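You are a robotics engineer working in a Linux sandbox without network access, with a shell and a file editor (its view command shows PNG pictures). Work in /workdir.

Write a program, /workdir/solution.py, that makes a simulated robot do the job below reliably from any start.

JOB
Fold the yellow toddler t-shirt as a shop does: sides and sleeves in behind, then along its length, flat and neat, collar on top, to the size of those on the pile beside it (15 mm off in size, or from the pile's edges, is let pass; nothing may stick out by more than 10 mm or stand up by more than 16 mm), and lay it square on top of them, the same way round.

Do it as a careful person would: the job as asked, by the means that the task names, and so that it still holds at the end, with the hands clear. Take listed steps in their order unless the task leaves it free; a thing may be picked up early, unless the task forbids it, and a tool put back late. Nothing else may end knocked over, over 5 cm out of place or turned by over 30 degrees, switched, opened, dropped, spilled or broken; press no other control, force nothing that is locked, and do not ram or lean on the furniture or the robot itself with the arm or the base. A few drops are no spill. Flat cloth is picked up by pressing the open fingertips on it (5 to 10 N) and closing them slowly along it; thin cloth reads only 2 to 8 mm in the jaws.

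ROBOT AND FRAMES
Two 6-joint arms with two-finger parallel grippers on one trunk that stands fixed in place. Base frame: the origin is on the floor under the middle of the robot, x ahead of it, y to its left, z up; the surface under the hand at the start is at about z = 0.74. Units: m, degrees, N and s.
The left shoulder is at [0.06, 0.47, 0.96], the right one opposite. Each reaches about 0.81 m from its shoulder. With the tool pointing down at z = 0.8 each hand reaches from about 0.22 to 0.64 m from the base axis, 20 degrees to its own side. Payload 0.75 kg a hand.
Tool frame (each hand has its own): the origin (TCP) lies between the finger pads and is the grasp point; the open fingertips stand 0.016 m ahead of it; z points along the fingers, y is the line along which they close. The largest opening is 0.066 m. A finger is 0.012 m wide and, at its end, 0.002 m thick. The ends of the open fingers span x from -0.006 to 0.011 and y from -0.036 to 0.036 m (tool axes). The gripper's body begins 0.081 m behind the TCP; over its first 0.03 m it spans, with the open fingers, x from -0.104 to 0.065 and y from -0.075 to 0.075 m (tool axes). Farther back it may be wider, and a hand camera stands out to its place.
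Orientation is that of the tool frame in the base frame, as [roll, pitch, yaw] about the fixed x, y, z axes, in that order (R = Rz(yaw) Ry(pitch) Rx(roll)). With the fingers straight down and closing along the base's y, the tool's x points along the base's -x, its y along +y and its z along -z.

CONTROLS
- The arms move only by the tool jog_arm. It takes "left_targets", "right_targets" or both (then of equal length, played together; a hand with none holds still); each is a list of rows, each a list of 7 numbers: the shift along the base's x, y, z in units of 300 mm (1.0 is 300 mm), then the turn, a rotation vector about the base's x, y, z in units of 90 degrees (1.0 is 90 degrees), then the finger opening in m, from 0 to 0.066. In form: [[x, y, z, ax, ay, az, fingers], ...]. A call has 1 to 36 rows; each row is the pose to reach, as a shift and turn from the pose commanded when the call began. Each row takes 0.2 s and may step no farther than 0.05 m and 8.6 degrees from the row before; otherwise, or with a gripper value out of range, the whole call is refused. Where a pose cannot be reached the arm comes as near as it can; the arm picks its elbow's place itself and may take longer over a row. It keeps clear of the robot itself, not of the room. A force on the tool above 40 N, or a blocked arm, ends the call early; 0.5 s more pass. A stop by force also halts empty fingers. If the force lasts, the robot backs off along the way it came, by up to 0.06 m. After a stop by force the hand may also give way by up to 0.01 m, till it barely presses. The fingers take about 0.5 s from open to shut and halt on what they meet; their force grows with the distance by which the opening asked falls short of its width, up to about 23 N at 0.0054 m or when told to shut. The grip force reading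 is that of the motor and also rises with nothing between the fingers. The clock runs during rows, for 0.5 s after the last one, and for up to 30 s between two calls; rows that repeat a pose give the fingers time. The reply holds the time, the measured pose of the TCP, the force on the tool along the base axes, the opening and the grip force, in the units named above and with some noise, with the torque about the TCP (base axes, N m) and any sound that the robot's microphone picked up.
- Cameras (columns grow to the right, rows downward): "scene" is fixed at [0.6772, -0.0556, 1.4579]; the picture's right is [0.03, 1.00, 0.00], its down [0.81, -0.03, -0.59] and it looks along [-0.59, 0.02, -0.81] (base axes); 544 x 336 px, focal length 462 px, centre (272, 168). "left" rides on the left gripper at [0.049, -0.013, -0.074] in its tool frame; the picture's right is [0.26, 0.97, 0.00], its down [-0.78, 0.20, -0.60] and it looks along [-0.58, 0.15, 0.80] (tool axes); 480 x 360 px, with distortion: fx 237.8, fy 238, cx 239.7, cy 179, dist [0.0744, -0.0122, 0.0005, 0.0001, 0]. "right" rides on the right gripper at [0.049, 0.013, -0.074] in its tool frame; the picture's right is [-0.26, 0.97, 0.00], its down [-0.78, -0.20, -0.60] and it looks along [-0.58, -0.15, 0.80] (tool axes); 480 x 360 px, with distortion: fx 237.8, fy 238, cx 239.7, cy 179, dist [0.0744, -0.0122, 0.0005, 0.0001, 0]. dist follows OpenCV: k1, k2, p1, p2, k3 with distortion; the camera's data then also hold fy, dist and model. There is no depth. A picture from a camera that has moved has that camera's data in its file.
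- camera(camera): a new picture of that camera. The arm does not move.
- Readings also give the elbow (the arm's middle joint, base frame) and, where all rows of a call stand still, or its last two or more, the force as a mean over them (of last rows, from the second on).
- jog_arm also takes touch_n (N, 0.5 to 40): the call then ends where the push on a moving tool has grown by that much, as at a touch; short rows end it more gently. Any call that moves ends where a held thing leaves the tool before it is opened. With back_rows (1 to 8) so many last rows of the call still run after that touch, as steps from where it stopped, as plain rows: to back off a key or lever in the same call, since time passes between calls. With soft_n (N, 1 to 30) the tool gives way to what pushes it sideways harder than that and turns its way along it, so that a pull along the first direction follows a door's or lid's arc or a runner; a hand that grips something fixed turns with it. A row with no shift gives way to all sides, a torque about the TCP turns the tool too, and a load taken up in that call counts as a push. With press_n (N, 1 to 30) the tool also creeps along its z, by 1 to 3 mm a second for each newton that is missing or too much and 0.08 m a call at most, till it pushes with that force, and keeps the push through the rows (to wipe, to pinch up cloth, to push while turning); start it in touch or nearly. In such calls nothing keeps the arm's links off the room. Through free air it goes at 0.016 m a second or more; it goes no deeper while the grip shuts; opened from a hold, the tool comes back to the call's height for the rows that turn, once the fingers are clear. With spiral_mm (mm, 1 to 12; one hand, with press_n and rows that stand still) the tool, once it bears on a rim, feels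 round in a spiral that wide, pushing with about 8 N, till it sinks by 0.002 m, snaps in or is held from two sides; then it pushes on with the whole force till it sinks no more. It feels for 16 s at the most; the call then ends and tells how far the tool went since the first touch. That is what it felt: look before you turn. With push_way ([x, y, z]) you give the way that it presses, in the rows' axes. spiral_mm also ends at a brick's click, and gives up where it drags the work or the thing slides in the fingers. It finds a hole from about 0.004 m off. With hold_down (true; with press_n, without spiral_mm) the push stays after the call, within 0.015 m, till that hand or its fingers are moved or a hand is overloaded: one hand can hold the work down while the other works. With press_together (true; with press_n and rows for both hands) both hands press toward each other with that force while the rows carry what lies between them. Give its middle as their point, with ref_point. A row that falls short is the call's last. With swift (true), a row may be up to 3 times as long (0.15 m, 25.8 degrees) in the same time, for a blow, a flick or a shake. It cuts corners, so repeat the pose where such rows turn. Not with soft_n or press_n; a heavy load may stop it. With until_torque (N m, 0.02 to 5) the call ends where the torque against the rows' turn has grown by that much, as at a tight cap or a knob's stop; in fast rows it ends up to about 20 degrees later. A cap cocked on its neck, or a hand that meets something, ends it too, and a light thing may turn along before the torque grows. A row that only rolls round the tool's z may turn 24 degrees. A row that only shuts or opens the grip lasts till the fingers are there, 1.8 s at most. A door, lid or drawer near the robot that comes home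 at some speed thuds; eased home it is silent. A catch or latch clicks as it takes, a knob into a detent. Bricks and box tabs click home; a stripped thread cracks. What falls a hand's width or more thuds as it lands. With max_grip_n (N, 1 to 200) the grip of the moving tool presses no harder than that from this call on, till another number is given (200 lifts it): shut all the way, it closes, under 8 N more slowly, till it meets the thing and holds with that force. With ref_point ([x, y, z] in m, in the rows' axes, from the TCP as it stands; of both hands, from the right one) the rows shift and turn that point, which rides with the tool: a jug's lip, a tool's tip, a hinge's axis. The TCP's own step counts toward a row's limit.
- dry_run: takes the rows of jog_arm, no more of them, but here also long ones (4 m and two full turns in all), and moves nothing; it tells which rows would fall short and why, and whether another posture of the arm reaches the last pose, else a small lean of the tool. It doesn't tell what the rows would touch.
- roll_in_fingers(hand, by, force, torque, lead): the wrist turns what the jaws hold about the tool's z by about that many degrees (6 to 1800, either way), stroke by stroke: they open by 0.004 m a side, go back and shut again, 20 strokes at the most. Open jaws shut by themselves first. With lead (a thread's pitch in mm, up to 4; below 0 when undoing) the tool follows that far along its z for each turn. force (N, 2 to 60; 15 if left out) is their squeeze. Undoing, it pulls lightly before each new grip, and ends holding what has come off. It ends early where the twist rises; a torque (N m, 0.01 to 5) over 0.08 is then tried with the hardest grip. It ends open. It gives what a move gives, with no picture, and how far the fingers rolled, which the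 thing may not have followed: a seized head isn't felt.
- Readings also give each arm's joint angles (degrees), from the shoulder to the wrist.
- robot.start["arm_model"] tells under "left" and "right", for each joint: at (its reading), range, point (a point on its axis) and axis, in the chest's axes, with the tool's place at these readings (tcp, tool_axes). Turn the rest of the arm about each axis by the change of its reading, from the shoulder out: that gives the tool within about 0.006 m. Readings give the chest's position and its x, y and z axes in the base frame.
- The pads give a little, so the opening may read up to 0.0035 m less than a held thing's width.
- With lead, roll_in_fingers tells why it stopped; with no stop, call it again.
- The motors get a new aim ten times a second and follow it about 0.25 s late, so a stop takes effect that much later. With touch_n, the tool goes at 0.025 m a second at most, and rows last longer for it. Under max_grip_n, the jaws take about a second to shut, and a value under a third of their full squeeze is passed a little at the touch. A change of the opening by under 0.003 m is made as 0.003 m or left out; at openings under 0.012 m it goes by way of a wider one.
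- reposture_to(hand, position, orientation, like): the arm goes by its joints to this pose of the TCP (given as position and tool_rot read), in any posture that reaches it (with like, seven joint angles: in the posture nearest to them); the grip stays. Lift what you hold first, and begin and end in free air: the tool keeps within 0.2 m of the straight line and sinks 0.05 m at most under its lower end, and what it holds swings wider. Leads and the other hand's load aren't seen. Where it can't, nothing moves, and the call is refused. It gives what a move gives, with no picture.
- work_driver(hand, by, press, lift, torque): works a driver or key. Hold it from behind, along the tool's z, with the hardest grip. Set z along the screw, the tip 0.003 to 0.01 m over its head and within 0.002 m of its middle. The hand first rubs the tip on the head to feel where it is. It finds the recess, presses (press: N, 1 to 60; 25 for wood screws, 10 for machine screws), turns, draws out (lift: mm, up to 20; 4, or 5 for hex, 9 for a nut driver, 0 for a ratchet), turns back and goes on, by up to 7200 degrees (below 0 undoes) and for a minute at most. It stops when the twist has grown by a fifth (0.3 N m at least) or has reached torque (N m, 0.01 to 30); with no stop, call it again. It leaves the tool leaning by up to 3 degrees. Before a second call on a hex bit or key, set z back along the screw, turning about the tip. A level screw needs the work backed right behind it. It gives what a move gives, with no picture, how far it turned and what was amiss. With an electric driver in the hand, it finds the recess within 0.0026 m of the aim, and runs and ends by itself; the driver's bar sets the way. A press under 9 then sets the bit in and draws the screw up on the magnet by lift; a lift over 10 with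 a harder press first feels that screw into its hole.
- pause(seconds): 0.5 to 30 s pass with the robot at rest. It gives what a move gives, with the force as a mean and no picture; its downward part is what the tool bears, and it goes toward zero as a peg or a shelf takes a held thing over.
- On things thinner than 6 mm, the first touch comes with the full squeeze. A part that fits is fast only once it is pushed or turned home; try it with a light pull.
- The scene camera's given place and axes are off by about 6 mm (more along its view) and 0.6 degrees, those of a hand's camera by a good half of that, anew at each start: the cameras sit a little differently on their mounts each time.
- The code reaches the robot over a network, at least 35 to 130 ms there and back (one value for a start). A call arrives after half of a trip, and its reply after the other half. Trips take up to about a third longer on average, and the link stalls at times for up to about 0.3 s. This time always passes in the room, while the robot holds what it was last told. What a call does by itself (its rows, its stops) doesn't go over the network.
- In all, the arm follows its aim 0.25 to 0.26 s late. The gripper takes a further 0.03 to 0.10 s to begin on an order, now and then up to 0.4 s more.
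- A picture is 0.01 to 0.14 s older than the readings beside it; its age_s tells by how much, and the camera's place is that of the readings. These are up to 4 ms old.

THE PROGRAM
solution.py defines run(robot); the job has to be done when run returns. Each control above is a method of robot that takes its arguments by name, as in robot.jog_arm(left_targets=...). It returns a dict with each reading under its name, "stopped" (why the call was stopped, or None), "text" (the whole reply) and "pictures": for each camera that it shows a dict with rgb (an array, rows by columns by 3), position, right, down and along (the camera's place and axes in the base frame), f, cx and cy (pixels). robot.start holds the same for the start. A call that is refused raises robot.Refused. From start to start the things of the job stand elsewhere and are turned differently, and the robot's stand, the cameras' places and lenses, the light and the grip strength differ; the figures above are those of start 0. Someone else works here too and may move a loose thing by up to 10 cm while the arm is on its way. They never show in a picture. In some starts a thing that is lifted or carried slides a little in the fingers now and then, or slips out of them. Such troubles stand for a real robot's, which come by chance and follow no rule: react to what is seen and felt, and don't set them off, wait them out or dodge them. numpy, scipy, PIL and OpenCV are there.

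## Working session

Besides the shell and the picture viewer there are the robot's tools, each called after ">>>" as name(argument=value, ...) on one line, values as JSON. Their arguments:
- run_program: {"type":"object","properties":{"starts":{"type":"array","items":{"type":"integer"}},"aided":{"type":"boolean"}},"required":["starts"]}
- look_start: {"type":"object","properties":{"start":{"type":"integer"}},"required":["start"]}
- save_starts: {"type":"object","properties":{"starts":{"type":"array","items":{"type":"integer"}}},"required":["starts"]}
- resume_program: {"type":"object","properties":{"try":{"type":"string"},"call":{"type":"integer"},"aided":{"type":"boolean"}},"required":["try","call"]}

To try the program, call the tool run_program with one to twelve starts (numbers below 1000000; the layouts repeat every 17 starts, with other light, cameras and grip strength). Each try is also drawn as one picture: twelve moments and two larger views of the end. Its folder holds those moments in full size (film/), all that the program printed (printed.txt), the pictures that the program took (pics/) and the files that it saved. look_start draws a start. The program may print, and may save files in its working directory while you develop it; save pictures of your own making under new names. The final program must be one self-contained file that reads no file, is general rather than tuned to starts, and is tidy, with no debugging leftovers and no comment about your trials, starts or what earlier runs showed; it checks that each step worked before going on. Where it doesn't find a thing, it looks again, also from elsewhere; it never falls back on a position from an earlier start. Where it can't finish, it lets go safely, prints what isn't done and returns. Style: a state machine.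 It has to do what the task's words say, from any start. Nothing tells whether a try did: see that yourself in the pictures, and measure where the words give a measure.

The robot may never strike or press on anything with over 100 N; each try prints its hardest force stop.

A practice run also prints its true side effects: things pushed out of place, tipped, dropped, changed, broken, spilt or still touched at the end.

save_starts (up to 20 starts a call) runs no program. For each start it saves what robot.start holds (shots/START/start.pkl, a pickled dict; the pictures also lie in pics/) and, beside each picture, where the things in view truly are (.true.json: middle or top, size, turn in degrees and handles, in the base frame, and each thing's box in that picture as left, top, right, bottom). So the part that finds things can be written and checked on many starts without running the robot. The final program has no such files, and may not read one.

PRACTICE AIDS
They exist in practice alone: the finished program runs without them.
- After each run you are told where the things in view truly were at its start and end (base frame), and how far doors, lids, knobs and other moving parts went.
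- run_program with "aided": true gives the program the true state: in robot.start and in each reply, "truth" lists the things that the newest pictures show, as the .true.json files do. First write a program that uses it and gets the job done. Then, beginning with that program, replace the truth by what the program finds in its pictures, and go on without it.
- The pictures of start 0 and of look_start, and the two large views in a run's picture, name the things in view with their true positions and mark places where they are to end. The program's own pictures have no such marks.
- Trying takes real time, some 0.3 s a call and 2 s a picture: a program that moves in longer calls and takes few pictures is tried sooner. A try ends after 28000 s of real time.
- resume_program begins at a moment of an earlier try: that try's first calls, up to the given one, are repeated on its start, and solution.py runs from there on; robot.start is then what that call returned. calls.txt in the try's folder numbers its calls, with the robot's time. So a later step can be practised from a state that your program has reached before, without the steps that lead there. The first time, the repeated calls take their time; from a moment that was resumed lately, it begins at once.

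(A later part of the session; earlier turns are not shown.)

```bash
cd /workdir/dev/final; sed -n 1,380p c_job.py
```

```text
# ---------------------------------------------------------------- pinching cloth

# By its number of layers: the height and radius of the cloth's edge, how high the fingers wait over it,
# how low they go and how hard they press (N).
Cloth = namedtuple("Cloth", "height radius hover depth force")
FLAT = Cloth(0.003, 0.0, 0.04, 0.002, 8)
STRIP = Cloth(0.006, 0.005, 0.045, 0.002, 7)
PACK = Cloth(0.013, 0.010, 0.06, 0.004, 6)
LEAST_HELD = 0.0008    # opening of jaws that hold any cloth
PACK_HELD = 0.0049     # thickness in the jaws of a pack with no layer missing


class Nip(namedtuple("Nip", "at out width rot")):
    """A pinch of an edge: one finger stays on the cloth at a point, the other closes in from outside."""

    @classmethod
    def plan(cls, arm, at, out, width, rot, scoop=4.0):
        rot = tilt(rot, -out, scoop)
        return cls(at, out, width, arm.within_reach(at + 0.025 * out, rot, rot[:, 1]))

    def pose(self, share, z, push=0.0):
        """The hand, open by a share of the width, with its lower fingertip at the height z."""
        across, half = self.rot[:, 1] * np.sign(self.rot[:, 1] @ self.out), self.width * share / 2
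        tip = self.at + across * half
        tip[2] = self.at[2] + z + abs(across[2]) * half + 0.006 * abs(self.rot[2, 0])
        return Pose(tip, self.rot, 2 * half, push)


def jaws(nips, share, z, push=0.0):
    return {arm: nip.pose(share, z, push) for arm, nip in nips.items()}


class Hands(Rig):
    """What the hands can do with cloth."""

    def aim(self, nips, cloth, outline=None, search=0.0):
        """Hover over the nips and move each with the outline as its hand's camera sees it there.
        Returns them, and whether every hand recognised the outline."""
        planned, nips, recognised = nips, dict(nips), True
        for rise in (0.03, 0.0):
            self.hover(jaws(nips, 1, cloth.hover + rise), jaws(nips, 1, cloth.hover))
            moved, recognised = 0.0, True
            for arm, nip in nips.items() if outline is not None else ():
                edges = near(yellow_edges([self.see(arm)], cloth), nip.at, 0.1)
                slack = [0.02, 0.02, 0.12 if search > 0.03 else 0.03]
                fit, good = fit_outline(edges, lambda: outline - planned[arm].at[:2], [*nip.at[:2], 0], slack, search)
                LOG(f"    NEAR {arm.name} {mm(fit[:2] - planned[arm].at[:2])} {math.degrees(fit[2]):.1f} {len(good)}/{len(edges)}")  # DEV
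                if len(good) < max(18, 0.5 * len(edges)):
                    recognised = False
                    continue
                moved = max(moved, np.linalg.norm(fit[:2] - nip.at[:2]))
                nips[arm] = nip._replace(at=np.r_[fit[:2], TABLE])
            if moved < 0.045:
                break
        return nips, recognised

    def pinch(self, nips, cloth):
        """Press the fingertips down and close them along the cloth. Returns the nips that hold."""
        self.go(jaws(nips, 1, 0.8 * cloth.hover), jaws(nips, 1, 0.014), jaws(nips, 1, cloth.depth),
                jaws(nips, 1, cloth.depth, 2), step=0.015, turn=7, hold=1)
        for arm in nips:
            give = arm.forward(arm.q)[2][2] ** 2 @ arm.GIVE
            arm.bias[2] += np.clip((arm.force[2] - cloth.force) * give, -0.007, 0.006)
        shares = [1, *np.linspace(1, 0, 9), 0, 0]
        closed = self.play({arm: [nip.pose(share, cloth.depth, 2) for share in shares] for arm, nip in nips.items()})
        for arm in nips:
            arm.bias[2] = 0
        LOG(f"    PINCH {[(arm.name, arm.opening, mm(arm.error()[:3]), round(arm.thickness, 4)) for arm in nips]}")  # DEV
        return {arm: nip for arm, nip in nips.items()
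                if closed and LEAST_HELD < arm.opening < 0.015 and np.linalg.norm(arm.error()[:2]) < 0.018}

    def unpinch(self, nips, cloth):
        """Open the way the fingers closed, so that the cloth stays where it is, and rise."""
        self.go(jaws(nips, 1, cloth.depth + 0.004), rows=5, hold=1)
        self.hover(jaws(nips, 1, cloth.hover))

    def take_hold(self, nips, cloth):
        """Pinch at every nip, each time a little deeper in where a hand got nothing. Returns the nips, or None."""
        held = {}
        for _ in range(3):
            held.update(self.pinch(nips, cloth))
            missed = {arm: nip for arm, nip in nips.items() if arm not in held}
            if not missed:
                return held
            self.unpinch(missed, cloth)
            nips = {arm: nip._replace(at=nip.at - 0.004 * nip.out) for arm, nip in missed.items()}
        if held:
            self.let_go(held, 0 * UP, 0.024)
        return None

    def swing(self, arm, tip, rot, rows):
        """Carry the pinched edge over in an arc. False if it was lost."""
        start, path = arm.goal._replace(push=0), []
        radius = np.linalg.norm((tip - start.tip)[:2]) / 2
        for share in np.linspace(0, 1, rows + 1)[1:]:
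            at = start.tip + (tip - start.tip) * (1 - math.cos(math.pi * share)) / 2 + 0.8 * radius * math.sin(math.pi * share) * UP
            path.append(Pose(at, arm.within_reach(at, blend(start, Pose(tip, rot), share).rot), 0.0))
        return self.play({arm: path}, learn=0.7) and arm.opening > LEAST_HELD

    def let_go(self, arms, sweep, opening, lead=0.0):
        """Open, brush the cloth off the fingers by a sweep, of which a share goes with the opening, and rise."""
        self.go({arm: arm.shifted(lead * sweep, grip=opening, push=0) for arm in arms}, hold=1)
        rest = (1 - lead) * sweep
        self.go({arm: arm.shifted(rest) for arm in arms}, {arm: arm.shifted(rest + 0.06 * UP) for arm in arms}, step=0.03, rows=3)

    def drag(self, arm, start, end, push, pull):
        """Press both open fingertips on cloth and draw them from one frame to another, in which they lie along v."""
        def fingers(frame, z, *load):
            return {arm: Pose(frame.at(0, 0, z), attitude(frame.yaw), OPEN, *load)}

        self.hover(fingers(start, 0.046))
        self.go(fingers(start, 0.018), fingers(start, 0), fingers(start, 0, push), step=0.02, hold=1)
        a, f0 = arm.where()[0], arm.force.copy()  # DEV
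        if self.go(fingers(start, 0, push, pull), fingers(end, 0, push, pull), step=0.006, turn=3, hold=1):
            b, f1 = arm.where()[0], arm.force.copy()  # DEV
            self.steer(arm)
            LOG(f"    DRAG want {mm(end.o - start.o)[:2]} {end.yaw - start.yaw:.1f} got {mm(b - a)} {mm(arm.where()[0] - a)} F {f0} {f1} {arm.force}")  # DEV
        self.go(fingers(end, 0), fingers(end, 0.05), step=0.026)

    def pair(self, frame, u, half, z, grip=0.0, push=0.0):
        """Both hands side by side on a frame's axis, closing along it."""
        left = frame.facing(1)
        return {arm: Pose(left.at(u, arm.side * half, z), tilt(attitude(frame.yaw + 90 * arm.side), -arm.side * left.V, 16), grip, push)
                for arm in self.arms}

    def look_down(self, x, y, z, yaw, lean):
        """Pictures from both hands, held as each other's mirror image."""
        return self.look({arm: Pose(np.array([x, arm.side * y, z]), attitude(-arm.side * yaw, lean)) for arm in self.arms})

    def look_over(self, arm, frame, spots, z):
        """Pictures from over a frame, the camera looking across it."""
        rot = tilt(attitude(frame.yaw - 90 * frame.side), frame.V, 12)
        return [self.look({arm: Pose(np.r_[frame.at(u, v)[:2], z + 0.19], rot)})[0] for u, v in spots]


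# ---------------------------------------------------------------- the job

# Places (x, y, z, yaw, lean) from which both hands look for the shirt.
FIRST_TOUR = [(0.42, 0.13, 1.10, 0, 0), (0.34, 0.14, 0.95, 25, -10), (0.42, 0.17, 1.02, 75, 5), (0.50, 0.17, 0.95, 35, 15)]
SHORT_TOUR = [(0.55, 0.15, 0.95, 20, 10), (0.36, 0.14, 1.0, 0, -5)]
WIDE_TOUR = [(0.40, 0.30, 1.10, -30, 0), (0.45, 0.15, 1.12, 0, 10), (0.34, 0.20, 1.10, 0, -10)]
STAGE = Frame([0.282, 0.0], 0)    # the hem's middle, when both arms reach all of the shirt

SHIRT_THICKNESS = 0.02    # folded
ROUNDING = 0.008          # a folded shirt is this much larger than its top shows
HEM_GATHER, SLEEVE_GATHER, STRIP_GATHER, PACK_GATHER = 0.023, 0.025, 0.020, 0.035    # cloth taken into the jaws
HEM_SLACK = 0.008         # an edge is laid this much short of its mirror image in the fold line
SLEEVE_SLACK = (0.010, 0.015)    # the same for the first sleeve and the second
FOLD_SLACK = 0.026        # the same for the hem in the fold along the length
SHEAR = 0.010             # by which the layers slide on each other as the pack is turned over
PACK_GRIP = 0.002         # where along the pack it is taken, from its middle
LANDING = (0.001, 0.010)  # the pack is aimed this much ahead of and beyond the pile's middle
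LANDING_LEAN = 45
RESERVE = 0.028           # the pack comes down this much short, and is then drawn taut
SMOOTHING = 0.013         # stroke that brings the upper layers back over the lower ones
FIRM, LIGHT = 15, 5       # pushes (N) under which all layers go along with the fingers, and only the upper ones
CREEP = 0.004             # the fingers go this far before all layers follow
PILE_FRICTION = 0.45      # of cloth on cloth
SQUARE = 0.005            # a shirt that is farther than this from its place is drawn square
PAT_DEPTH = 0.006         # how low over the pile a pat is aimed
PAT_INSET = 0.022         # how far from the fold
REPAT = True  # DEV
PAT_SPOTS = [(-0.035, -0.055), (-0.035, 0.055), (0.01, 0.06), (0.055, 0.06), (0.055, -0.058), (0.01, -0.058)]
EDGE_LIMIT, STICK_OUT_LIMIT, STAND_UP_LIMIT = 0.015, 0.010, 0.016

STEPS = ["the sides are not folded in", "the shirt is not folded along its length", "the shirt is not on the pile"]


class GiveUp(Exception):
    pass


class Job:
    """The state machine. Each state is a method that does one step, checks it and returns the next state."""

    def __init__(self, robot):
        self.hands = Hands(robot)
        self.arms = self.hands.arms
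        self.tries = Counter()
        self.undone = list(STEPS)
        self.sightings = []                           # of the flat shirt, for the calibration
        self.folds = {arm: () for arm in self.arms}   # distances of each side's fold line from the middle
        self.begun = set()                            # the arms whose side is no longer flat
        self.stray = None                             # a corner (u, v) that is neither flat nor folded in
        self.shirt = self.pack = self.pile = None     # frames at the shirt's hem and the others' middles
        self.smooth = True
        self.carrier = self.arms[1]                   # the arm on the pile's side
        self.size = self.pack_size = np.array(FOLDED_SIZE)
        self.pile_top = TABLE + 2 * SHIRT_THICKNESS
        self.nip = None                               # the carrier's hold on the pack
        self.pats = []                                # spots (u, v) on the pile that are to be patted
        self.rumpled = False                          # drawn square since it was last patted

    def run(self):
        state = self.survey
        try:
            while state:
                LOG(f"== {state.__name__}")  # DEV
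                state = state()
        except GiveUp as reason:
            print("Giving up:", reason)
        except Exception as error:
            print("Giving up after an error:", repr(error))
            import traceback; LOG(traceback.format_exc())  # DEV
            for arm in self.arms:
                arm.resync(arm.goal.grip)
        self.retire()
        print("Not done: " + "; ".join(self.undone) + "." if self.undone else "The shirt lies folded on the pile.")

    def attempt(self, step, most):
        """Count a try at a step, and give up when there have been too many."""
        self.tries[step] += 1
        if self.tries[step] > most:
            raise GiveUp(f"could not {step}")
        return self.tries[step]

    def retire(self):
        """Put down whatever is held and lift the hands clear."""
        holding = [arm for arm in self.arms if arm.goal.grip < 0.003 and arm.opening > LEAST_HELD]
        if holding:
            self.hands.go({arm: arm.shifted(min(self.pile_top + 0.02 - arm.goal.tip[2], 0) * UP) for arm in holding}, step=0.02)
            self.hands.let_go(holding, 0.01 * UP, OPEN / 2)
        self.hands.go({arm: arm.shifted(max(1.0 - arm.goal.tip[2], 0) * UP, grip=OPEN, push=0) for arm in self.arms})

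    # ------------------------------------------------------------ finding things

    def outline(self, changes={}):
        folds = {**self.folds, **changes}
        return joined(*(half_outline(*folds[arm]) for arm in self.arms))

    def find_shirt(self, views, tour):
        """Find the shirt as it is folded so far. While it is flat, the arms are calibrated on it."""
        flat = not any(self.folds.values())
        yaws = np.arange(-180, 180, 4) if flat else self.shirt.yaw + np.arange(-40, 41, 4)
        for places in (tour, WIDE_TOUR):
            views = views + [view for place in places for view in self.hands.look_down(*place)]
            pose, cover = rough_pose(views, self.outline(), yaws)
            if cover > 0.5:
                break
            views.append(self.hands.see())
        else:
            raise GiveUp("the yellow shirt is not to be seen")
        if flat:
            before = [(arm.offsets, arm.mount) for arm in self.arms]
            pose, share = calibrate(self.sightings + [(views, pose)], self.arms)
            self.smooth = share > 0.82
            if self.smooth or not self.sightings:
                self.sightings.append((views, pose))
            else:
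                for arm, calibration in zip(self.arms, before):
                    arm.offsets, arm.mount = calibration
            for arm in self.arms:
                arm.goal = Pose(*arm.where(), arm.goal.grip)
        else:
            pose, self.smooth = fit_outline(yellow_edges(views, STRIP), self.outline, pose, [0.03, 0.03, 0.1], 0.024)[0], True
        self.shirt = Frame.fitted(pose)
        dev_fit(self, f"cover {cover:.2f} smooth {self.smooth} {share if flat else 0:.2f}")  # DEV
        return views

    def find_pile(self, arms):
        """Look out to the side of these arms for the pile."""
        for x, y, z, yaw in ((0.40, 0.33, 1.05, 90), (0.42, 0.20, 1.08, 70), (0.36, 0.40, 1.05, 45)):
            for arm in arms:
                parked = Pose(np.array([0.40, -0.25 * arm.side, 0.92]), attitude(0))
                self.hands.go({arm: Pose(np.array([x, arm.side * y, z]), attitude(arm.side * yaw, -5)), self.hands.other(arm): parked})
                views = [self.hands.see(arm)]
                middle, area = largest_patch(views, "blue", self.pile_top - 0.01)
                if area > 0.5 * self.size.prod():
                    fit, good = fit_pile(blue_edges(views, self.pile_top), middle)
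                    if len(good) > 80:
                        self.carrier, self.pile = arm, Frame.fitted(fit, -arm.side, self.pile_top)
                        dev_pile(self, "far", fit, good)  # DEV
                        return
        raise GiveUp("the pile is not to be seen")

    def refit_pile(self, views, slack):
        """Place the pile from close by. Returns the size that it shows, or None if it isn't where it was."""
        fit, good = fit_outline(blue_edges(views, self.pile_top), pile_outline, [*self.pile.pose, *(self.size - ROUNDING)],
                                [0.05, 0.05, 0.1, slack, slack], 0.024)
        if len(good) < 150:
            return None
        self.pile = Frame.fitted(fit, self.pile.side, self.pile_top)
        dev_pile(self, "near", fit, good)  # DEV
        return fit[3:]

    def pack_edges(self, edges, frame):
        """Leave out the middle of the pack's fold, where its print shows."""
        u, v = frame.local(edges).T
        return edges[(u > -0.05) | (abs(v) > 0.06)]

    def find_pack(self, views, guess):
        """Place the folded shirt near a guess. False if it isn't there."""
        edges = self.pack_edges(near(yellow_edges(views, PACK), guess.o, 0.2), guess)
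        fit, good = fit_outline(edges, pack_outline, [*guess.pose, *self.pack_size], [0.03, 0.03, 0.2, 0.012, 0.012], 0.032)
        self.pack = Frame.fitted(fit, self.pile.side)
        dev_pack(self, guess, fit, good, edges)  # DEV
        if len(good) < max(80, 0.5 * len(edges)):
            return False
        self.pack_size = fit[3:]
        return True

    def survey(self):
        pictures = self.hands.robot.start["pictures"]
        views = self.find_shirt([self.hands.scene] + [View(pictures[arm.name], arm) for arm in self.arms], FIRST_TOUR)
        if largest_patch(views, "blue", self.pile_top)[0][1] > 0:
            self.carrier = self.arms[0]
        return self.measure_pile

    def measure_pile(self):
        """The pile's height, in whole shirts, and the size to fold to."""
        self.attempt("measure the pile", 3)
        self.find_pile([self.carrier, self.hands.other(self.carrier)])
        views = self.hands.look_over(self.carrier, self.pile, [(0.025, -0.05), (0.025, 0.03), (0.025, 0.11)], self.pile_top)
        u, v, heights = relief(views, Frame(self.pile.o, self.pile.yaw, z=TABLE + SHIRT_THICKNESS))
        heights = heights[(abs(u) < 0.06) & (abs(v) < 0.06) & np.isfinite(heights)]
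        if len(heights) < 1000:
            return self.measure_pile
        self.pile_top = TABLE + SHIRT_THICKNESS * (1 + round((np.median(heights) + 0.002) / SHIRT_THICKNESS))
        LOG(f"    HEIGHT {mm(np.median(heights) + SHIRT_THICKNESS)} {len(heights)}")  # DEV
        size = self.refit_pile(views, 0.01)
        if size is None:
            return self.measure_pile
        self.size = size + ROUNDING
        self.hands.go({arm: Pose(np.array([0.45, 0.2 * arm.side, 0.95]), attitude(0)) for arm in self.arms})
        return self.stage

    def locate(self):
        self.attempt("keep track of the shirt", 12)
        self.find_shirt([], SHORT_TOUR)
        return self.stage

    # ------------------------------------------------------------ folding

    def stage(self):
        """Draw the shirt smooth to where both arms reach it all, pulling at the end that leads."""
        shirt, drags = self.shirt, self.tries["draw the shirt into reach"]
        ahead = shirt.o[0] - STAGE.o[0]
        off = max(abs(ahead) / 0.008, abs(shirt.at(0.3, 0)[1]) / 0.016, abs(shirt.yaw) / 4.5)
        if off < 1 + drags // 2 and (self.smooth or drags > 3):
            return self.fold_length if all(self.folds.values()) else self.fold_hem
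        self.attempt("draw the shirt into reach", 8)
        if ahead > 0.015 or ahead > -0.012 and (abs(shirt.o[1]) > 0.04 or not self.smooth):
            u, half, splay, goal = 0.04, 0.115, 0, STAGE.moved(-0.032, 0)
        else:
            u, half, splay, goal = 0.30, 0.135, 45, STAGE.moved(0, 0.3 * math.sin(math.radians(0.1 * shirt.yaw)), -0.1 * shirt.yaw)

        def fingers(frame, z, push=0.0):
            if any(self.folds.values()):
                return self.hands.pair(frame, u, 0.064, z + 0.004, push=push)
            tips = {arm: frame.at(u, arm.side * half, z) for arm in self.arms}
            return {arm: Pose(tip, arm.within_reach(tip, attitude(frame.yaw - arm.side * splay)), 0.0, push) for arm, tip in tips.items()}

        self.hands.hover(fingers(shirt, 0.03))
        self.hands.go(fingers(shirt, 0.004), fingers(shirt, 0.004, 2), fingers(goal, 0.004, 2), fingers(goal, 0.004, 2),
                      fingers(goal, 0.004), fingers(goal, 0.012), fingers(goal, 0.04), step=0.012, turn=7)
        return self.locate

    def open_side(self):
        """The arm whose side is to be folded next, and the shirt's frame with v toward that side."""
        arm = next(arm for arm in self.arms if not self.folds[arm])
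        return arm, self.shirt.facing(arm.side)

    def take_side(self, arm, side, part, at, width, outline, search):
        """Pinch a part of one side while the other hand keeps away. Returns the nip, or None."""
        first = self.attempt(f"fold the {arm.name} {part} in", 4) == 1
        other = self.hands.other(arm)
        aside = Pose(np.array([0.33, 0.24 * other.side, 1.0]), attitude(0, -5))
        if np.linalg.norm(other.goal.tip - aside.tip) > 0.02:
            self.hands.go({other: aside})
        nips = {arm: Nip.plan(arm, at, side.V, width, attitude(side.yaw))}
        nips, recognised = self.hands.aim(nips, FLAT, None if self.stray else outline, search)
        self.stray = None
        held = (recognised or not first) and self.hands.take_hold(nips, FLAT)
        return held[arm] if held else None

    def fold_hem(self):
        """Lay the hem's corner over, past its place and back, so that the fold lies close."""
        arm, side = self.open_side()
        u, corner = self.stray or (0.0, HEM_CORNER)
        v = corner - HEM_GATHER
```

```bash
cd /workdir/dev/final; sed -n 380,720p c_job.py; cat d_dev.py e_variants.py build.sh
```

```text
        v = corner - HEM_GATHER
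        nip = self.take_side(arm, side, "hem", side.at(u + 0.017, v), HEM_GATHER + 0.016, side.place(self.outline()), 0.024)
        if not nip:
            return self.check_side if arm in self.begun else self.locate
        self.begun.add(arm)
        end = nip.at + 0.003 * side.U - (2 * v - self.size[1] - HEM_SLACK) * side.V
        carried = self.hands.swing(arm, end - 0.02 * side.V + 0.018 * UP, attitude(side.yaw), 12)
        if carried:
            self.hands.go({arm: Pose(end + 0.010 * UP, attitude(side.yaw), 0.0)}, rows=2)
        self.hands.let_go([arm], -0.035 * side.V, 0.018)
        return self.fold_sleeve if carried and not self.tries[f"fold the {arm.name} sleeve in"] else self.check_side

    def fold_sleeve(self):
        """Lay the sleeve over. The fold of the hem has drawn it a little toward the hem."""
        arm, side = self.open_side()
        second, drawn = any(self.folds.values()), 0.025
        u, cuff = self.stray or (0.267, CUFF)
        v, outline = cuff - SLEEVE_GATHER, side.moved(-drawn, 0).place(self.outline())
        if not self.take_side(arm, side, "sleeve", side.at(u, v), SLEEVE_GATHER + 0.013, outline, 0.04):
            return self.check_side
        end = side.at(min(u + drawn, 0.3), self.size[1] + SLEEVE_SLACK[second] - v, 0.028 if second else 0.02)
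        self.hands.swing(arm, end, attitude(side.yaw), 18)
        self.hands.let_go([arm], -0.025 * side.V + 0.004 * UP, 0.02)
        return self.check_side

    def check_side(self):
        """Find the fold line, and go back to whatever still lies outside it."""
        arm, _ = self.open_side()
        views = self.hands.look({arm: Pose(np.array([0.54, 0.03 * arm.side, 0.98]), attitude(0))})
        views += self.hands.look({arm: Pose(np.array([0.35, 0.15 * arm.side, 1.0]), attitude(0, -8))})
        views.append(self.hands.see(self.hands.other(arm)))
        edges, half, before = yellow_edges(views, FLAT._replace(height=0.004, radius=0.003)), self.size[1] / 2, self.shirt
        for search in (0.024, 0.104):
            fit, good = fit_outline(edges, lambda *fold: self.outline({arm: fold}), [*before.pose, half, half],
                                    [0.03, 0.03, 0.1, 0.015, 0.015], search)
            found = len(good) > max(100, 0.4 * len(edges))
            if found:
                self.shirt = Frame.fitted(fit)
                break
        u, v = self.shirt.facing(arm.side).local(edges).T
        out = np.flatnonzero((v > half + 0.025) & (v < CUFF + 0.03) & (u > -0.03) & (u < LENGTH))
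        dev_fit(self, f"side {arm.name} folds {mm(fit[3:])} {len(good)}/{len(edges)} out {len(out)} {mm(np.sort(v)[-5:])}")  # DEV
        if len(out) < 10:
            self.folds[arm] = tuple(fit[3:])
            if not found or np.linalg.norm(self.shirt.o - before.o) > 0.03:
                return self.locate
            return self.fold_length if all(self.folds.values()) else self.fold_hem
        hem = out[u[out] < 0.06]
        if len(hem) >= 10:
            corner = hem[np.argsort(v[hem])[-3]]
            self.stray = (max(u[corner] - 0.01, 0), v[corner]) if v[corner] < HEM_CORNER - 0.015 else None
            return self.fold_hem
        corner = out[np.argsort(v[out])[-3]]
        self.stray = (u[corner], v[corner]) if v[corner] < CUFF - 0.05 else None
        return self.fold_sleeve

    def fold_length(self):
        """Take the hem with both hands, draw the shirt back by it and lay it over the collar."""
        self.undone = STEPS[1:]
        first, hands = self.attempt("fold the shirt along its length", 4) == 1, self.hands
        edges = yellow_edges(hands.look(hands.pair(self.shirt, 0.17, 0.11, 0.21, OPEN)), STRIP)
        end = self.shirt.local(edges[edges[:, 2:] @ self.shirt.U[:2] < -0.8])[:, 0]
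        guess = [*self.shirt.pose, *self.folds[self.arms[0]], *self.folds[self.arms[1]], np.median(end) if len(end) > 20 else 0.0]
        fit, good = fit_outline(edges, strip_outline, guess, [0.03, 0.03, 0.1, 0.015, 0.015, 0.015, 0.015, 0.005], 0.024)
        if len(good) < 150:
            return self.locate
        strip, outline, grip = Frame.fitted(fit), strip_outline(*fit[3:]), fit[7] + STRIP_GATHER
        self.shirt = strip
        dev_fit(self, f"strip folds {mm(fit[3:])} {len(good)}/{len(edges)} end {mm(guess[-1])}")  # DEV
        poses = hands.pair(strip, 0, 0, 0)
        nips = {arm: Nip.plan(arm, strip.at(grip, arm.side * (edge - 0.022)), -strip.U, STRIP_GATHER + 0.014, poses[arm].rot, 6)
                for arm, edge in zip(self.arms, fit[[3, 5]])}
        nips, recognised = hands.aim(nips, STRIP, strip.place(outline), 0.016)
        nips = (recognised or not first) and hands.take_hold(nips, STRIP)
        if not nips:
            return self.locate

        left, right = (nips[arm].at for arm in self.arms)
        hem, half, back = Frame((left + right) / 2, strip.yaw), (left - right) @ strip.V / 2, 0.045
        way = [(0, 0.03), (-back / 2, 0.08), (-back, 0.125), (0.01 - back, 0.16), (0.08 - back, 0.172), (0.16 - back, 0.155)]
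        carried = hands.go(*[hands.pair(hem, u, half, z) for u, z in way], step=0.028, learn=0.5)
        if not carried or min(arm.opening for arm in self.arms) < LEAST_HELD:
            hands.go(hands.pair(hem, 0, half, min(self.arms[0].goal.tip[2] - TABLE, 0.1)), hands.pair(hem, -0.01, half, 0.025), step=0.028)
            hands.let_go(self.arms, -0.01 * hem.U, 0.024)
            return self.locate

        neck = strip.moved(NECK - 0.045 - back, 0)
        edges = near(yellow_edges([hands.see(arm) for arm in self.arms], STRIP), neck.o, 0.14)
        collar, good = fit_outline(edges, lambda: outline - [NECK, 0], neck.pose, [0.03, 0.02, 0.05], 0.04)
        self.shirt = Frame.fitted(collar).moved(-NECK, 0)
        dev_fit(self, f"collar {mm(collar[:2] - neck.o[:2])} {len(good)}/{len(edges)}")  # DEV
        self.shirt = self.shirt.moved(0, (fit[4] - fit[6]) / 2).facing(self.pile.side)
        reach = min(2 * (LENGTH - self.size[0]) - FOLD_SLACK, NECK)
        end = self.shirt.moved(reach - grip, -0.9 * SHEAR, -math.degrees(SHEAR / 0.19))
        hands.go(hands.pair(end, -0.055, half, 0.125), hands.pair(end, -0.02, half, 0.08), hands.pair(end, 0, half, 0.04),
                 step=0.022, hold=1, learn=0.8)
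        hands.let_go(self.arms, 0.025 * end.U + 0.004 * UP, 0.024)
        return self.check_pack

    def check_pack(self):
        views = [view for u in (0.29, 0.335) for view in self.hands.look(self.hands.pair(self.shirt, u, 0.10, 0.17, OPEN))]
        if not self.find_pack(views, self.shirt.moved(LENGTH - self.size[0] / 2, 0)):
            return self.seek_pack
        self.undone = STEPS[2:]
        return self.seek_pile

    # ------------------------------------------------------------ onto the pile

    def seek_pile(self):
        self.attempt("keep track of the pile", 4)
        self.find_pile([self.carrier])
        return self.slide

    def seek_pack(self):
        """Look all over for the folded shirt. If it has fallen open, it is folded again."""
        self.attempt("find the folded shirt", 3)
        views = [view for place in WIDE_TOUR for view in self.hands.look_down(*place)]
        middle, area = largest_patch(views, "yellow", TABLE + PACK.height)
        if area and abs(self.pile.local(middle)).max() < 0.12:
            raise GiveUp("the shirt has not come down on the pile as it should")
        if area > 1.5 * self.size.prod():
            return self.locate
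        if area < 0.5 * self.size.prod() or not self.find_pack(views, Frame(middle, self.pack.yaw, self.pile.side)):
            return self.seek_pack
        self.undone = STEPS[2:]
        return self.seek_pile

    def berth(self):
        """Where the shirt is to lie: on the pile, but clear of the robot's stand if the pile is close to that."""
        ahead = self.pile.axes[0, :2]
        short = STAND + 0.008 - self.pile.rear(self.size)
        return self.pile.moved(*np.sign(ahead) * np.clip(short / abs(ahead).sum(), 0, 0.007))

    def beside_pile(self):
        """Where the pack has to lie to be turned over onto the pile; closer to it where the arm is stretched."""
        goal = self.berth().moved(LANDING[0], self.size[1] + 0.010 + SHEAR / 4)
        if np.linalg.norm((goal.at(PACK_GRIP, self.size[1] / 2) - self.carrier.shoulder)[:2]) > 0.61:
            goal = goal.moved(0, -0.006)
        return Frame([max(goal.o[0], 0.275), goal.o[1]], goal.yaw, goal.side)

    def slide(self):
        """Press two fingertips on the pack and slide it next to the pile, turned as that is."""
        first = self.attempt("slide the shirt to the pile", 8) == 1
        hands, arm, pack, goal = self.hands, self.carrier, self.pack, self.beside_pile()

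        def fingers(share, z):
            return {arm: Pose(pack.o + (goal.o - pack.o) * share + z * UP, attitude(pack.yaw + (goal.yaw - pack.yaw) * share))}

        hands.hover({arm: Pose(pack.at(0, -0.1 * first, 0.15), attitude(pack.yaw))}, fingers(0, 0.09), fingers(0, 0.055))
        hands.go(fingers(0, 0.01), step=0.02, hold=1)
        hands.go(*[fingers(share, 0.01) for share in (0.25, 0.5, 0.75, 1)], step=0.018, turn=7, hold=1)
        hands.steer(arm)
        hands.go(fingers(1, 0.01), fingers(1, 0.07), step=0.02)
        return self.check_slide

    def check_slide(self):
        goal = self.beside_pile()
        views = self.hands.look_over(self.carrier, goal, [(0.025, v) for v in (0.02, -0.06, -0.16, -0.24)], self.pile_top)
        if not self.find_pack(views[:2], goal):
            return self.seek_pack
        if self.refit_pile(views[2:], 0.004) is None:
            return self.seek_pile
        goal = self.beside_pile()
        u, v = goal.local(self.pack.o)
        off = max(abs(u) / 0.006, abs(v - 0.003) / 0.011, abs(self.pack.yaw - goal.yaw) / 3)
        dev_slid(self, u, v, self.pack.yaw - goal.yaw)  # DEV
        return self.take_pack if off < 1 + 0.5 * (self.tries["slide the shirt to the pile"] - 1) else self.slide

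    def carry(self, v, z, lean=0.0):
        """The carrier with the pack's edge at v and z from the middle of the pile's top, its fingers leaning back."""
        pile, (nip, scoop, along) = self.berth(), self.nip
        u0, v0 = pile.local(nip.at)
        share = np.clip((v - 0.06) / (v0 - 0.06), 0, 1)
        rot = tilt(about(UP, (pile.yaw - self.pack.yaw) * (1 - share)) @ nip.rot, pile.V, lean + scoop)
        return {self.carrier: Pose(pile.at(along + (u0 - along) * share, v, z), rot, 0.0)}

    def take_pack(self):
        """Pinch the pack's edge that is away from the pile, lift it and see that every layer has come along."""
        tries = self.attempt("lift the folded shirt", 5)
        hands, arm, pack, edge = self.hands, self.carrier, self.pack, self.pack_size[1] / 2
        gather, least = PACK_GATHER + 0.002 * (tries - 1), PACK_HELD if tries < 4 else 0.0
        for u, scoop in ((PACK_GRIP, 8), (PACK_GRIP, 4), (PACK_GRIP - 0.012, 4), (PACK_GRIP - 0.024, 0)):
            nip = Nip.plan(arm, pack.at(u, edge - gather), pack.V, gather + 0.018, attitude(pack.yaw), scoop)
            if hands.can_reach(arm, [nip.pose(1, PACK.hover), nip.pose(1, 0, 2), nip.pose(0, 0, 2)]):
                break
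        hands.aim({arm: nip}, PACK)
        view = hands.see(arm)
        inside, outside = (view.yellow_share(pack, (0.02, 0.06), (edge + sign * 0.009, edge + sign * 0.017)) for sign in (-1, 1))
        LOG(f"    HOVER inside {inside:.2f} outside {outside:.2f}")  # DEV
        if inside - outside < 0.3 and tries < 3:
            return self.check_slide
        if not hands.pinch({arm: nip}, PACK) or arm.thickness < least:
            hands.unpinch({arm: nip}, PACK)
            return self.check_slide

        self.nip = nip, scoop, u + LANDING[0]
        v, table = self.berth().local(nip.at)[1], TABLE - self.pile_top
        lifted = hands.go(self.carry(v - 0.005, table + 0.035, -scoop), self.carry(v - 0.03, table + 0.07),
                          self.carry(v - 0.08, table + 0.11), step=0.018, turn=7, learn=0.5)
        left = hands.see().yellow_share(pack, (-0.05, 0.05), (edge - 0.03, edge - 0.014))
        LOG(f"    LIFTED {arm.opening} {arm.thickness:.4f} left {left:.2f} u {mm(u)} scoop {scoop}")  # DEV
        if lifted and arm.opening > LEAST_HELD and arm.thickness > 0.9 * least and left < 0.2 + 0.15 * tries:
            return self.turn_over
        hands.go(self.carry(v - 0.03, table + 0.07), self.carry(v, table + 0.03, -scoop), step=0.018, turn=7)
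        hands.let_go([arm], 0.03 * pack.V, 0.024)
        return self.check_slide

    def turn_over(self):
        """Carry the edge across the pile, so that the pack rolls over onto it, and draw it to the pile's far edge."""
        hands, arm = self.hands, self.carrier
        end = -self.pack.local(self.nip[0].at)[1] - LANDING[1]
        for lean in LANDING_LEAN * np.array([1, 0.7, 0.4, 0]):
            way = [(0.10, 0.10, 0), (RESERVE + 0.027, 0.125, 0), (RESERVE - 0.028, 0.11, lean / 3),
                   (end + RESERVE + 0.014, 0.07, 0.7 * lean), (end + RESERVE, 0.03, lean)]
            if hands.can_reach(arm, [self.carry(*place)[arm] for place in way + [(end - 0.05, 0.03, lean)]]):
                break
        end -= 0.007 * (1 - lean / LANDING_LEAN)
        hands.go(*[self.carry(*place) for place in way[:2]], step=0.018, turn=7, learn=0.6)
        if arm.opening > LEAST_HELD:
            hands.go(*[self.carry(*place) for place in way[2:]], step=0.018, turn=7, hold=1, learn=0.6)
        if arm.opening > LEAST_HELD:
            hands.see(arm); dev_result(self, f"held lean {lean} end {mm(end)} o {arm.opening} {arm.thickness:.4f}")  # DEV
            hands.go(self.carry(end, 0.03, lean), step=0.008, rows=2, hold=1)
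            hands.steer(arm)
            hands.go(self.carry(end - 0.002, 0.02, lean), rows=2, hold=1)
        hands.let_go([arm], -0.05 * self.pile.V + 0.008 * UP, 0.02, lead=0.08)
        return self.inspect

    # ------------------------------------------------------------ neatening

    def follow_pile(self, views):
        """Place the pile by what shows of it under the shirt, whose own fold bears a blue print."""
        edges = near(blue_edges(views, self.pile_top), self.pile.o, 0.18)
        edges = edges[(edges[:, 2:] @ self.pile.U[:2] > -0.3) & (self.pile.local(edges)[:, 0] > -0.07)]
        fit, good = fit_outline(edges, lambda: pile_outline(*(self.size - ROUNDING)), self.pile.pose, [0.003, 0.004, 0.015])
        LOG(f"    FOLLOW {mm(self.pile.local(fit[:2]))} {math.degrees(fit[2]) - self.pile.yaw:.1f} {len(good)}/{len(edges)}")  # DEV
        if len(good) > max(30, 0.7 * len(edges)):
            self.pile = Frame.fitted(fit, self.pile.side, self.pile_top)

    def inspect(self):
        """Measure the shirt on the pile, and choose what to put right."""
        spots = [(0.025, -0.09), (-0.01, -0.04), (0.05, -0.01), (-0.01, 0.03), (0.04, 0.06)]
        views = self.hands.look_over(self.carrier, self.pile, spots, self.pile_top)
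        self.follow_pile(views)
        pile, half = self.pile, self.size / 2
        clarity, neck_u, neck_v = find_collar(views, pile, 0.013)
        sides, fold = extents(views, pile, half)
        collar, middles = neck_u + LENGTH - NECK - 0.003, (sides[0] - sides[1]) / 2
        size = np.array([collar + fold.mean(), sides.sum(0).mean()])
        if clarity < 0.011 or abs(neck_v - middles[1]) > 0.035 or abs(size - self.size).max() > 0.04:
            dev_result(self, f"nocollar {clarity:.3f} {mm([neck_u, neck_v])} {mm(size)}")  # DEV
            return self.seek_pack
        turn = ((middles[1] - middles[0]) / 0.1 + (fold[0] - fold[1]) / 0.14) / 2
        self.pack = pile.moved((collar - fold.mean()) / 2, middles.mean(), math.degrees(turn))

        u, v, heights = relief(views, pile)
        inside = (u > 0.012 - fold.min()) & (u < neck_u - 0.015) & (v < sides[0].min() - 0.01) & (-v < sides[1].min() - 0.01)
        bumps = np.where(inside, ndi.grey_opening(np.nan_to_num(heights), 11) - SHIRT_THICKNESS, 0)

        beyond = np.r_[sides.ravel() - half[1], fold - half[0], collar - half[0]]
        faults = {"the shirt's size is off": abs(size - self.size).max() > EDGE_LIMIT,
                  "the shirt is not square on the pile": beyond.min() < -EDGE_LIMIT,
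                  "the shirt sticks out over the pile": beyond.max() > STICK_OUT_LIMIT,
                  "the shirt is not flat": bumps.max() > STAND_UP_LIMIT}
        self.undone = [fault for fault, found in faults.items() if found]
        dev_result(self, f"seen neck {mm([neck_u, neck_v])} {clarity:.3f} sides {mm(sides)} fold {mm(fold)} shift {mm(pile.local(self.pack.o))} turn {math.degrees(turn):.1f} bump {mm(bumps.max())} rear {mm(self.pack.rear(size))} {self.undone}")  # DEV

        middle = np.clip(middles.mean(), -0.01, 0.01)
        self.pats = [(u, middle + v) for u, v in PAT_SPOTS]
        if not self.tries["pat"]:
            self.pats[:0] = [(PAT_INSET - np.interp(v, [-0.07, 0.07], fold[::-1]), middle + v) for v in (0.062, 0.021, -0.021, -0.062)]
            return self.pat
        off = abs(self.berth().local(self.pack.o)).max() + 0.05 * abs(turn) - 0.001 * self.tries["square"]
        if (off > SQUARE or self.pack.rear(size) < STAND + 0.009) and self.tries["square"] < 4:
            return self.square
        if self.rumpled and REPAT:
            return self.pat
        self.pats = []
        while bumps.max() > 0.012 and len(self.pats) < 3 and self.tries["pat"] < 4:
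            k = np.unravel_index(bumps.argmax(), bumps.shape)
            self.pats.append((u[k], v[k]))
            bumps[np.hypot(u - u[k], v - v[k]) < 0.035] = 0
        return self.pat if self.pats else None

    def pat(self):
        """Press the chosen spots down lightly, keeping off the pile's rounded edges, which would shoot it aside."""
        pile, inner = self.pile, self.size / 2 - [0.029, 0.026]

        def fingers(u, v, z, push):
            tip = pile.at(*np.clip([u, v], -inner, inner), z)
            rot = tilt(attitude(pile.yaw - 90 * pile.side), -pile.U, np.clip(260 * (0.31 - tip[0]), 0, 30))
            return {self.carrier: Pose(tip, rot, 0.0, push)}

        LOG(f"    PATS {mm(self.pats)}")  # DEV
        self.tries["pat"] += 1
        self.rumpled = False
        self.hands.hover(fingers(*self.pats[0], 0.065, 0))
        stroke = [(0.05, 0), (0.04, 0), (PAT_DEPTH, 2), (PAT_DEPTH, 2), (0.045, 0)]
        self.hands.go(*[fingers(*spot, *step) for spot in self.pats for step in stroke], step=0.047)
        return self.smooth_top if self.tries["pat"] == 1 else self.inspect

    def smooth_top(self):
        """Stroke the upper layers, which lagged as the pack was turned over, toward the edge that was held."""
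        self.hands.see(self.carrier); dev_result(self, "patted")  # DEV
        start = Frame(self.pile.at(0.02, 0.005), self.pile.yaw - 90 * self.pile.side, z=self.pile_top + 0.009)
        self.hands.drag(self.carrier, start, start.moved(SMOOTHING, 0), LIGHT, PILE_FRICTION * LIGHT * start.U)
        return self.inspect

    def square(self):
        """Press on the shirt's middle so firmly that all layers go along, and draw it square on the pile."""
        self.tries["square"] += 1
        self.rumpled = True
        pack, pile, berth = self.pack, self.pile, self.berth()
        u, v = berth.local(pack.o)
        heading = -pile.side * ((45 - math.degrees(math.atan2(v, u))) % 180 - 45)
        start = Frame(pile.at(np.clip(u - 0.012, -0.03, 0.01), np.clip(v, -0.02, 0.02)), pile.yaw + heading, z=self.pile_top + 0.009)
        tips = np.array([start.at(0, sign * OPEN / 2) for sign in (1, -1)])
        moves = np.array([berth.at(*pack.local(tip), 0.009) - tip for tip in tips])
        ways = moves / np.maximum(np.linalg.norm(moves, axis=1), 0.003)[:, None]
        left, right = tips + np.clip(moves, -0.03, 0.03) + CREEP * ways
        end = Frame((left + right) / 2, start.yaw - math.degrees(math.asin(unit(left - right) @ start.U)), z=start.o[2])
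        self.hands.drag(self.carrier, start, end, FIRM, PILE_FRICTION * FIRM * ways.mean(0))
        return self.inspect


def run(robot):
    Job(robot).run()


# ================================================================ development only
import os, re, sys, pickle
DEV = dict(n=0, rec=[], seen={})
def LOG(x):
    with open("log.txt", "a") as f: f.write(x + "\n")
def mm(x): return np.round(1000 * np.asarray(x, float)).astype(int).tolist()
def dev_tag():
    f, names = sys._getframe(2), []
    while f:
        if isinstance(f.f_locals.get("self"), (Job, Rig)) and f.f_code.co_name not in ("run", "play", "go", "see", "look", "look_down", "look_over", "take_hold", "take_side") and "<" not in f.f_code.co_name: names.append(f.f_code.co_name)
        f = f.f_back
    return ".".join(names[::-1])
def dev_jog(rig, paths, L):
    DEV["n"] += 1; tag = dev_tag()
    LOG(f"[{DEV['n']} {tag}] t={L['clock']} " + " | ".join(l[:200] for l in L["text"].split("\n") if "row" in l or "sound" in l or "heard" in l))
    for a in paths:
        e = a.error(); h = a.name
        LOG(f"    {h[0]} tip={np.round(a.where()[0],4).tolist()} err={np.round(-1000*e[:3],1).tolist()} rerr={np.round(-np.degrees(e[3:]),1).tolist()} F={L[h+'_ft_force']} o={a.opening} g={L[h+'_finger_force']} q={np.degrees(a.q).round().astype(int).tolist()}")
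def dev_dry(r): DEV["n"] += 1; LOG("    DRY " + r["text"][:200])
def dev_pic(arm, name, r):
    DEV["n"] += 1; t = r.get("truth") or []; t = t["things"] if isinstance(t, dict) else t
    for x in t: DEV["seen"][x["name"].split()[1] if "folded" in x["name"] else x["name"].split()[0]] = x
    DEV["rec"].append(dict(pic=r["pictures"][name], n=DEV["n"], cam=name, tag=dev_tag(), q=arm.q if arm else None, opening=arm.opening if arm else None, truth=dict(DEV["seen"])))
def dev_loc(T, F):
    loc = lambda q: mm((np.array(q) - F.o) @ F.axes)
    return f"top {mm(T['top_z'] - F.o[2])} c {loc(T['centre'])} box {[loc(q) for q in T['corners']]} neck {loc(T['neck'])} own {[loc(q) for q in T['own_corners']]}"
def dev_fit(job, text):
    T = DEV["seen"].get("yellow"); F = job.shirt
    LOG(f"    FIT {text} at {F.o[:2].round(3)} {F.yaw:.1f} " + (dev_loc(T, F) if T else ""))
def dev_true_pile():
    B = DEV["seen"].get("blue"); return B and Frame(B["centre"], B["yaw"] + 90, 1, 0.78)
def dev_pile(job, tag, fit, good):
    T = dev_true_pile()
    LOG(f"    PILE {tag} size {mm(fit[3:])} {len(good)} " + (f"err {mm(T.local(job.pile.o))} {job.pile.yaw - T.yaw:.1f} true {T.o[:2]} {T.yaw}" if T else ""))
def dev_pack(job, guess, fit, good, edges):
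    T = DEV["seen"].get("yellow")
    LOG(f"    PACK {mm(guess.local(job.pack.o))} {job.pack.yaw - guess.yaw:.1f} size {mm(fit[3:])} {len(good)}/{len(edges)} " + (dev_loc(T, job.pack) if T else ""))
def dev_slid(job, u, v, turn):
    T, P = DEV["seen"].get("yellow"), dev_true_pile()
    LOG(f"    SLID {mm([u, v])} {turn:.1f} " + (dev_loc(T, Frame(P.at(0, 0.19), P.yaw)) if T and P else ""))
def dev_result(job, text):
    T, P = DEV["seen"].get("yellow"), dev_true_pile()
    LOG(f"    RESULT {text}" + (f"\n    TRUE {dev_loc(T, P)} pile {P.o[:2]} {P.yaw} mine {mm(P.local(job.pile.o))}" if T and P else ""))
def run(robot):
    m = re.search(r"start(\d+)", os.getcwd()); n = int(m.group(1)) if m else 0
    variant = VARIANTS[(n // 17) % len(VARIANTS)]; globals().update(variant); LOG(str(variant))
    job = Exp(robot)
    try: job.run()
    finally:
        LOG(f"UNDONE {job.undone}")
        pickle.dump(dict(rec=DEV["rec"], arms={a.name: dict(a.__dict__, goal=None) for a in job.arms}, nudge=job.hands.scene.nudge, pile=job.pile and job.pile.pose), open("rec.pkl", "wb"))
Exp = Job
VARIANTS = [dict(PAT_DEPTH=(0.006, 0.003)[k % 2], FOLD_SLACK=(0.026, 0.023)[k // 2 % 2]) for k in range(12)]
#!/bin/bash
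# build.sh dev|final
cd /workdir/dev/final
if [ "$1" = final ]; then cat a_motion.py b_vision.py c_job.py | grep -v '# DEV$' > /workdir/solution.py
else cat a_motion.py b_vision.py c_job.py d_dev.py e_variants.py > /workdir/solution.py; fi
python3 -m py_compile /workdir/solution.py && wc -l /workdir/solution.py
```

```bash
cd /workdir/dev; cat res2.py; python3 res2.py 020 2080 2185 2167 2242
```

```text
import glob,re,sys
b=sys.argv[1]
ds=sorted(glob.glob(f'/workdir/runs/{b}_*'),key=lambda d:int(d.split('start')[1])) if len(sys.argv)<3 else [f'/workdir/runs/{b}_start{s}' for s in sys.argv[2].split(',')]
for d in ds:
    t=open(d+'/log.txt').read(); n=int(d.split('start')[1])
    print('#',n,'L',n%17,t.split('\n')[0], re.findall(r'HOVER.*',t), re.findall(r'LIFTED (.*?) u ',t), re.findall(r'PILE near size.*?err (\[.*?\] \S+)',t)[-1:], 'pinches',t.count('PINCH'))
    seg=t[t.index('== turn_over'):] if '== turn_over' in t else ''
    P0=None
    for m in re.finditer(r'RESULT (\w+)(.*)\n.*?top (\S+) c (\[.*?\]) box (\[\[.*?\]\]) neck (\[.*?\]).*?pile \[(.*?)\] (\S+) mine (\[.*?\])|DRAG want (.*?) got .*?\] (\[.*?\]) F|== (pat)\n',seg):
        g=m.groups()
        if g[9]: print('      drag',g[9],g[10]); continue
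        if g[11]: print('      pat'); continue
        box=eval(g[4]); P=[float(x) for x in g[6].split()]; P0=P0 or P
        s=re.search(r'sides (\[\[.*?\]\]) fold (\[.*?\]) shift (\[.*?\]) turn (\S+) bump (\d+)',g[1])
        if g[0]=='held': continue
        print(f"   {g[0][:4]} top {g[2]} neck {eval(g[5])[:2]} u {min(b[0] for b in box)} v {max(b[1] for b in box)} {min(b[1] for b in box)} pile {[round(1000*(a-b)) for a,b in zip(P,P0)]} mine {g[8]}", ('| '+' '.join(s.groups()).replace(', ',',')) if s else g[1])
# 2080 L 6 {'PAT_DEPTH': 0.006, 'FOLD_SLACK': 0.023} ['HOVER inside 1.00 outside 0.00'] ['0.0062 0.0067 left 0.00'] ['[1, 4] 0.0'] pinches 6
   seen top 39 neck [81, 12] u -95 v 98 -79 pile [-1, -7] mine [2, 14] | [[90,96],[100,88]] [98,97] [0,-1] 2.8 19
      pat
   patt top 30 neck [79, 13] u -103 v 97 -77 pile [-1, -7] mine [2, 14] 
      drag [-4, -12] 0.0 [-4, -11, 0]
   seen top 29 neck [78, 8] u -103 v 96 -78 pile [-1, -7] mine [2, 14] | [[89,95],[101,91]] [103,100] [-4,-2] 3.1 10
      drag [9, 3] -3.1 [8, 2, 0]
   seen top 29 neck [81, 8] u -103 v 96 -76 pile [-1, -7] mine [2, 14] | [[89,94],[101,91]] [101,100] [-3,-2] 2.4 5
      pat
   seen top 28 neck [81, 8] u -104 v 97 -76 pile [-1, -7] mine [2, 14] | [[89,95],[100,91]] [101,100] [-3,-2] 2.3 8
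```

```bash
cd /workdir/dev; cat v.py top.py repile.py; ls /workdir/runs | grep ^020
```

```text
"""shared loader for the new rec format"""
import sys, glob, cv2, pickle, numpy as np, os, re
sys.path.insert(0,'/workdir/dev'); from mont import mont
M={}
exec(''.join(open('/workdir/dev/final/'+f).read() for f in ('a_motion.py','b_vision.py','c_job.py')),M); M['LOG']=lambda x:None
def dirs(b,st):
    return sorted(glob.glob(f'/workdir/runs/{b}_start*'),key=lambda d:int(d.split('start')[1])) if st=='all' else [f'/workdir/runs/{b}_start{s}' for s in st.split(',')]
def load(d):
    R=pickle.load(open(d+'/rec.pkl','rb')); A={}
    for h,v in R['arms'].items(): a=object.__new__(M['Arm']); a.__dict__.update(v); A[h]=a
    R['A']=A; return R
def view(R,x):
    a=R['A'].get(x['cam'])
    if a: a.q=x['q']; a.opening=x['opening']; return M['View'](x['pic'],a)
    return M['View'](x['pic'],None,R['nudge'])
def sel(R,tag,cam=None): return [x for x in R['rec'] if x['tag']==tag and (cam is None or x['cam'][0]==cam)]
def pile(R,xs=None):
    B=[x['truth']['blue'] for x in (xs or R['rec']) if 'blue' in x['truth']]
    if B: B=B[-1]; return M['Frame'](B['centre'],B['yaw']+90,1,0.78)
    p=R['pile']; return M['Frame'](p[:2],np.degrees(p[2]),1,0.78)
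def ortho(V,F,u0,u1,v0,v1,z,ppm):
    us=np.arange(u1,u0,-1/ppm); vs=np.arange(v1,v0,-1/ppm)
    G=M['level_grid'](us,vs,z).astype(float)@F.axes.T+F.o
    out=np.zeros(G.shape,np.float32); best=np.zeros(G.shape[:2])
    for v in V:
        ok=v.sample(cv2.erode((~v.hand).astype(np.uint8),np.ones((5,5))),G)>0.99
        d=G-v.c; w=ok*(d@v.rot[:,2]>0)*(-d[...,2])/np.linalg.norm(d,axis=-1)**2.5
        im=v.sample(v.rgb,G); m=w>best; out[m]=im[m]; best[m]=w[m]
    return np.ascontiguousarray(np.clip(out*215,0,255).astype(np.uint8)[...,::-1])
def label(im,t,c=(0,0,255)): cv2.putText(im,t,(4,16),0,0.5,c,1); return im
"""top.py BATCH STARTS cols round... : top views of inspect rounds (0,1,.. or -1) in the true pile frame; h0 = heights"""
from v import *
b,st,cols=sys.argv[1:4]; ims=[]; ppm=int(os.environ.get('PPM',1050))
for d in dirs(b,st):
    R=load(d); xs=[x for x in R['rec'] if x['tag'].endswith('inspect')]; F=pile(R)
    for k in sys.argv[4:]:
        hm=k[0]=='h'; k=int(k.lstrip('h')); groups=[xs[i:i+5] for i in range(0,len(xs),5)]
        if not groups or k>=len(groups): ims.append(np.zeros((int(.28*ppm),int(.28*ppm),3),np.uint8)); continue
        V=[view(R,x) for x in groups[k]]; F=pile(R,groups[k])
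        if hm:
            u,v,H=M['relief'](V,F); im=cv2.applyColorMap((np.clip(np.nan_to_num(H)/0.05,0,1)*255).astype(np.uint8),cv2.COLORMAP_JET); im[np.isnan(H)]=0
            im=cv2.resize(np.pad(im[::-1,::-1],((15,15),(15,15),(0,0))),(int(.28*ppm),)*2)
        else: im=ortho(V,F,-.14,.14,-.14,.14,0.014,ppm)
        cv2.rectangle(im,(int(.05*ppm),int(.0405*ppm)),(int(.23*ppm),int(.2395*ppm)),(255,255,255) if hm else (255,0,0),1)
        ims.append(label(im,d.split('start')[1]+f' {k}'))
mont(ims,int(cols),ims[0].shape[0])
from v import *
ims=[]
for spec in sys.argv[1:]:
  b,st=spec.split(':')
  for d in dirs(b,st):
    R=load(d); log=open(d+'/log.txt').read()
    xs=[x for x in R['rec'] if x['tag'].endswith('inspect')]
    if not xs: continue
    m=re.findall(r'PILE near size (\[.*?\]) \d+ err (\[.*?\]) (\S+)',log)[-1]; size=np.array(eval(m[0]))/1000; err=np.array(eval(m[1]))/1000
    k=[i for i,y in enumerate(R['rec']) if y is xs[0]][0]
    c=[i for i,y in enumerate(R['rec']) if y['tag']=='check_slide'][-1]
    P0=pile(R,R['rec'][:c+1]).moved(*err,float(m[2]))
    out=[]
    for g in range(0,len(xs),5):
        V=[view(R,x) for x in xs[g:g+5]]; T=pile(R,xs[g:g+5]).moved(*err)
        e=M['near'](M['blue_edges'](V,0.78),P0.o,0.18); e=e[(e[:,2:]@P0.U[:2]>-0.3)&(P0.local(e)[:,0]>-0.07)]
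        fit,good=M['fit_outline'](e,lambda:M['pile_outline'](*size),P0.pose,[0.004,0.004,0.02])
        out.append(f"{np.round(1000*T.local(P0.o)).astype(int)}->{np.round(1000*T.local(fit[:2])).astype(int)} {np.degrees(fit[2])-T.yaw:.1f} n{len(good)}/{len(e)}")
        if g==5 or len(xs)==5:
            im=np.zeros((280,280,3),np.uint8)
            cv2.polylines(im,[np.round(140-1000*M['pile_outline'](*size)[:,::-1]).astype(np.int32)],True,(90,90,90))
            for p in T.local(e): cv2.circle(im,(int(140-1000*p[1]),int(140-1000*p[0])),1,(0,255,255),-1)
            ims.append(label(im,d[-4:]))
    print(d[-4:],' | '.join(out[:4]))
mont(ims,6,280)
020_start2048
020_start2068
020_start2080
020_start2105
020_start2113
020_start2126
020_start2144
020_start2167
020_start2185
020_start2205
020_start2221
020_start2242
```

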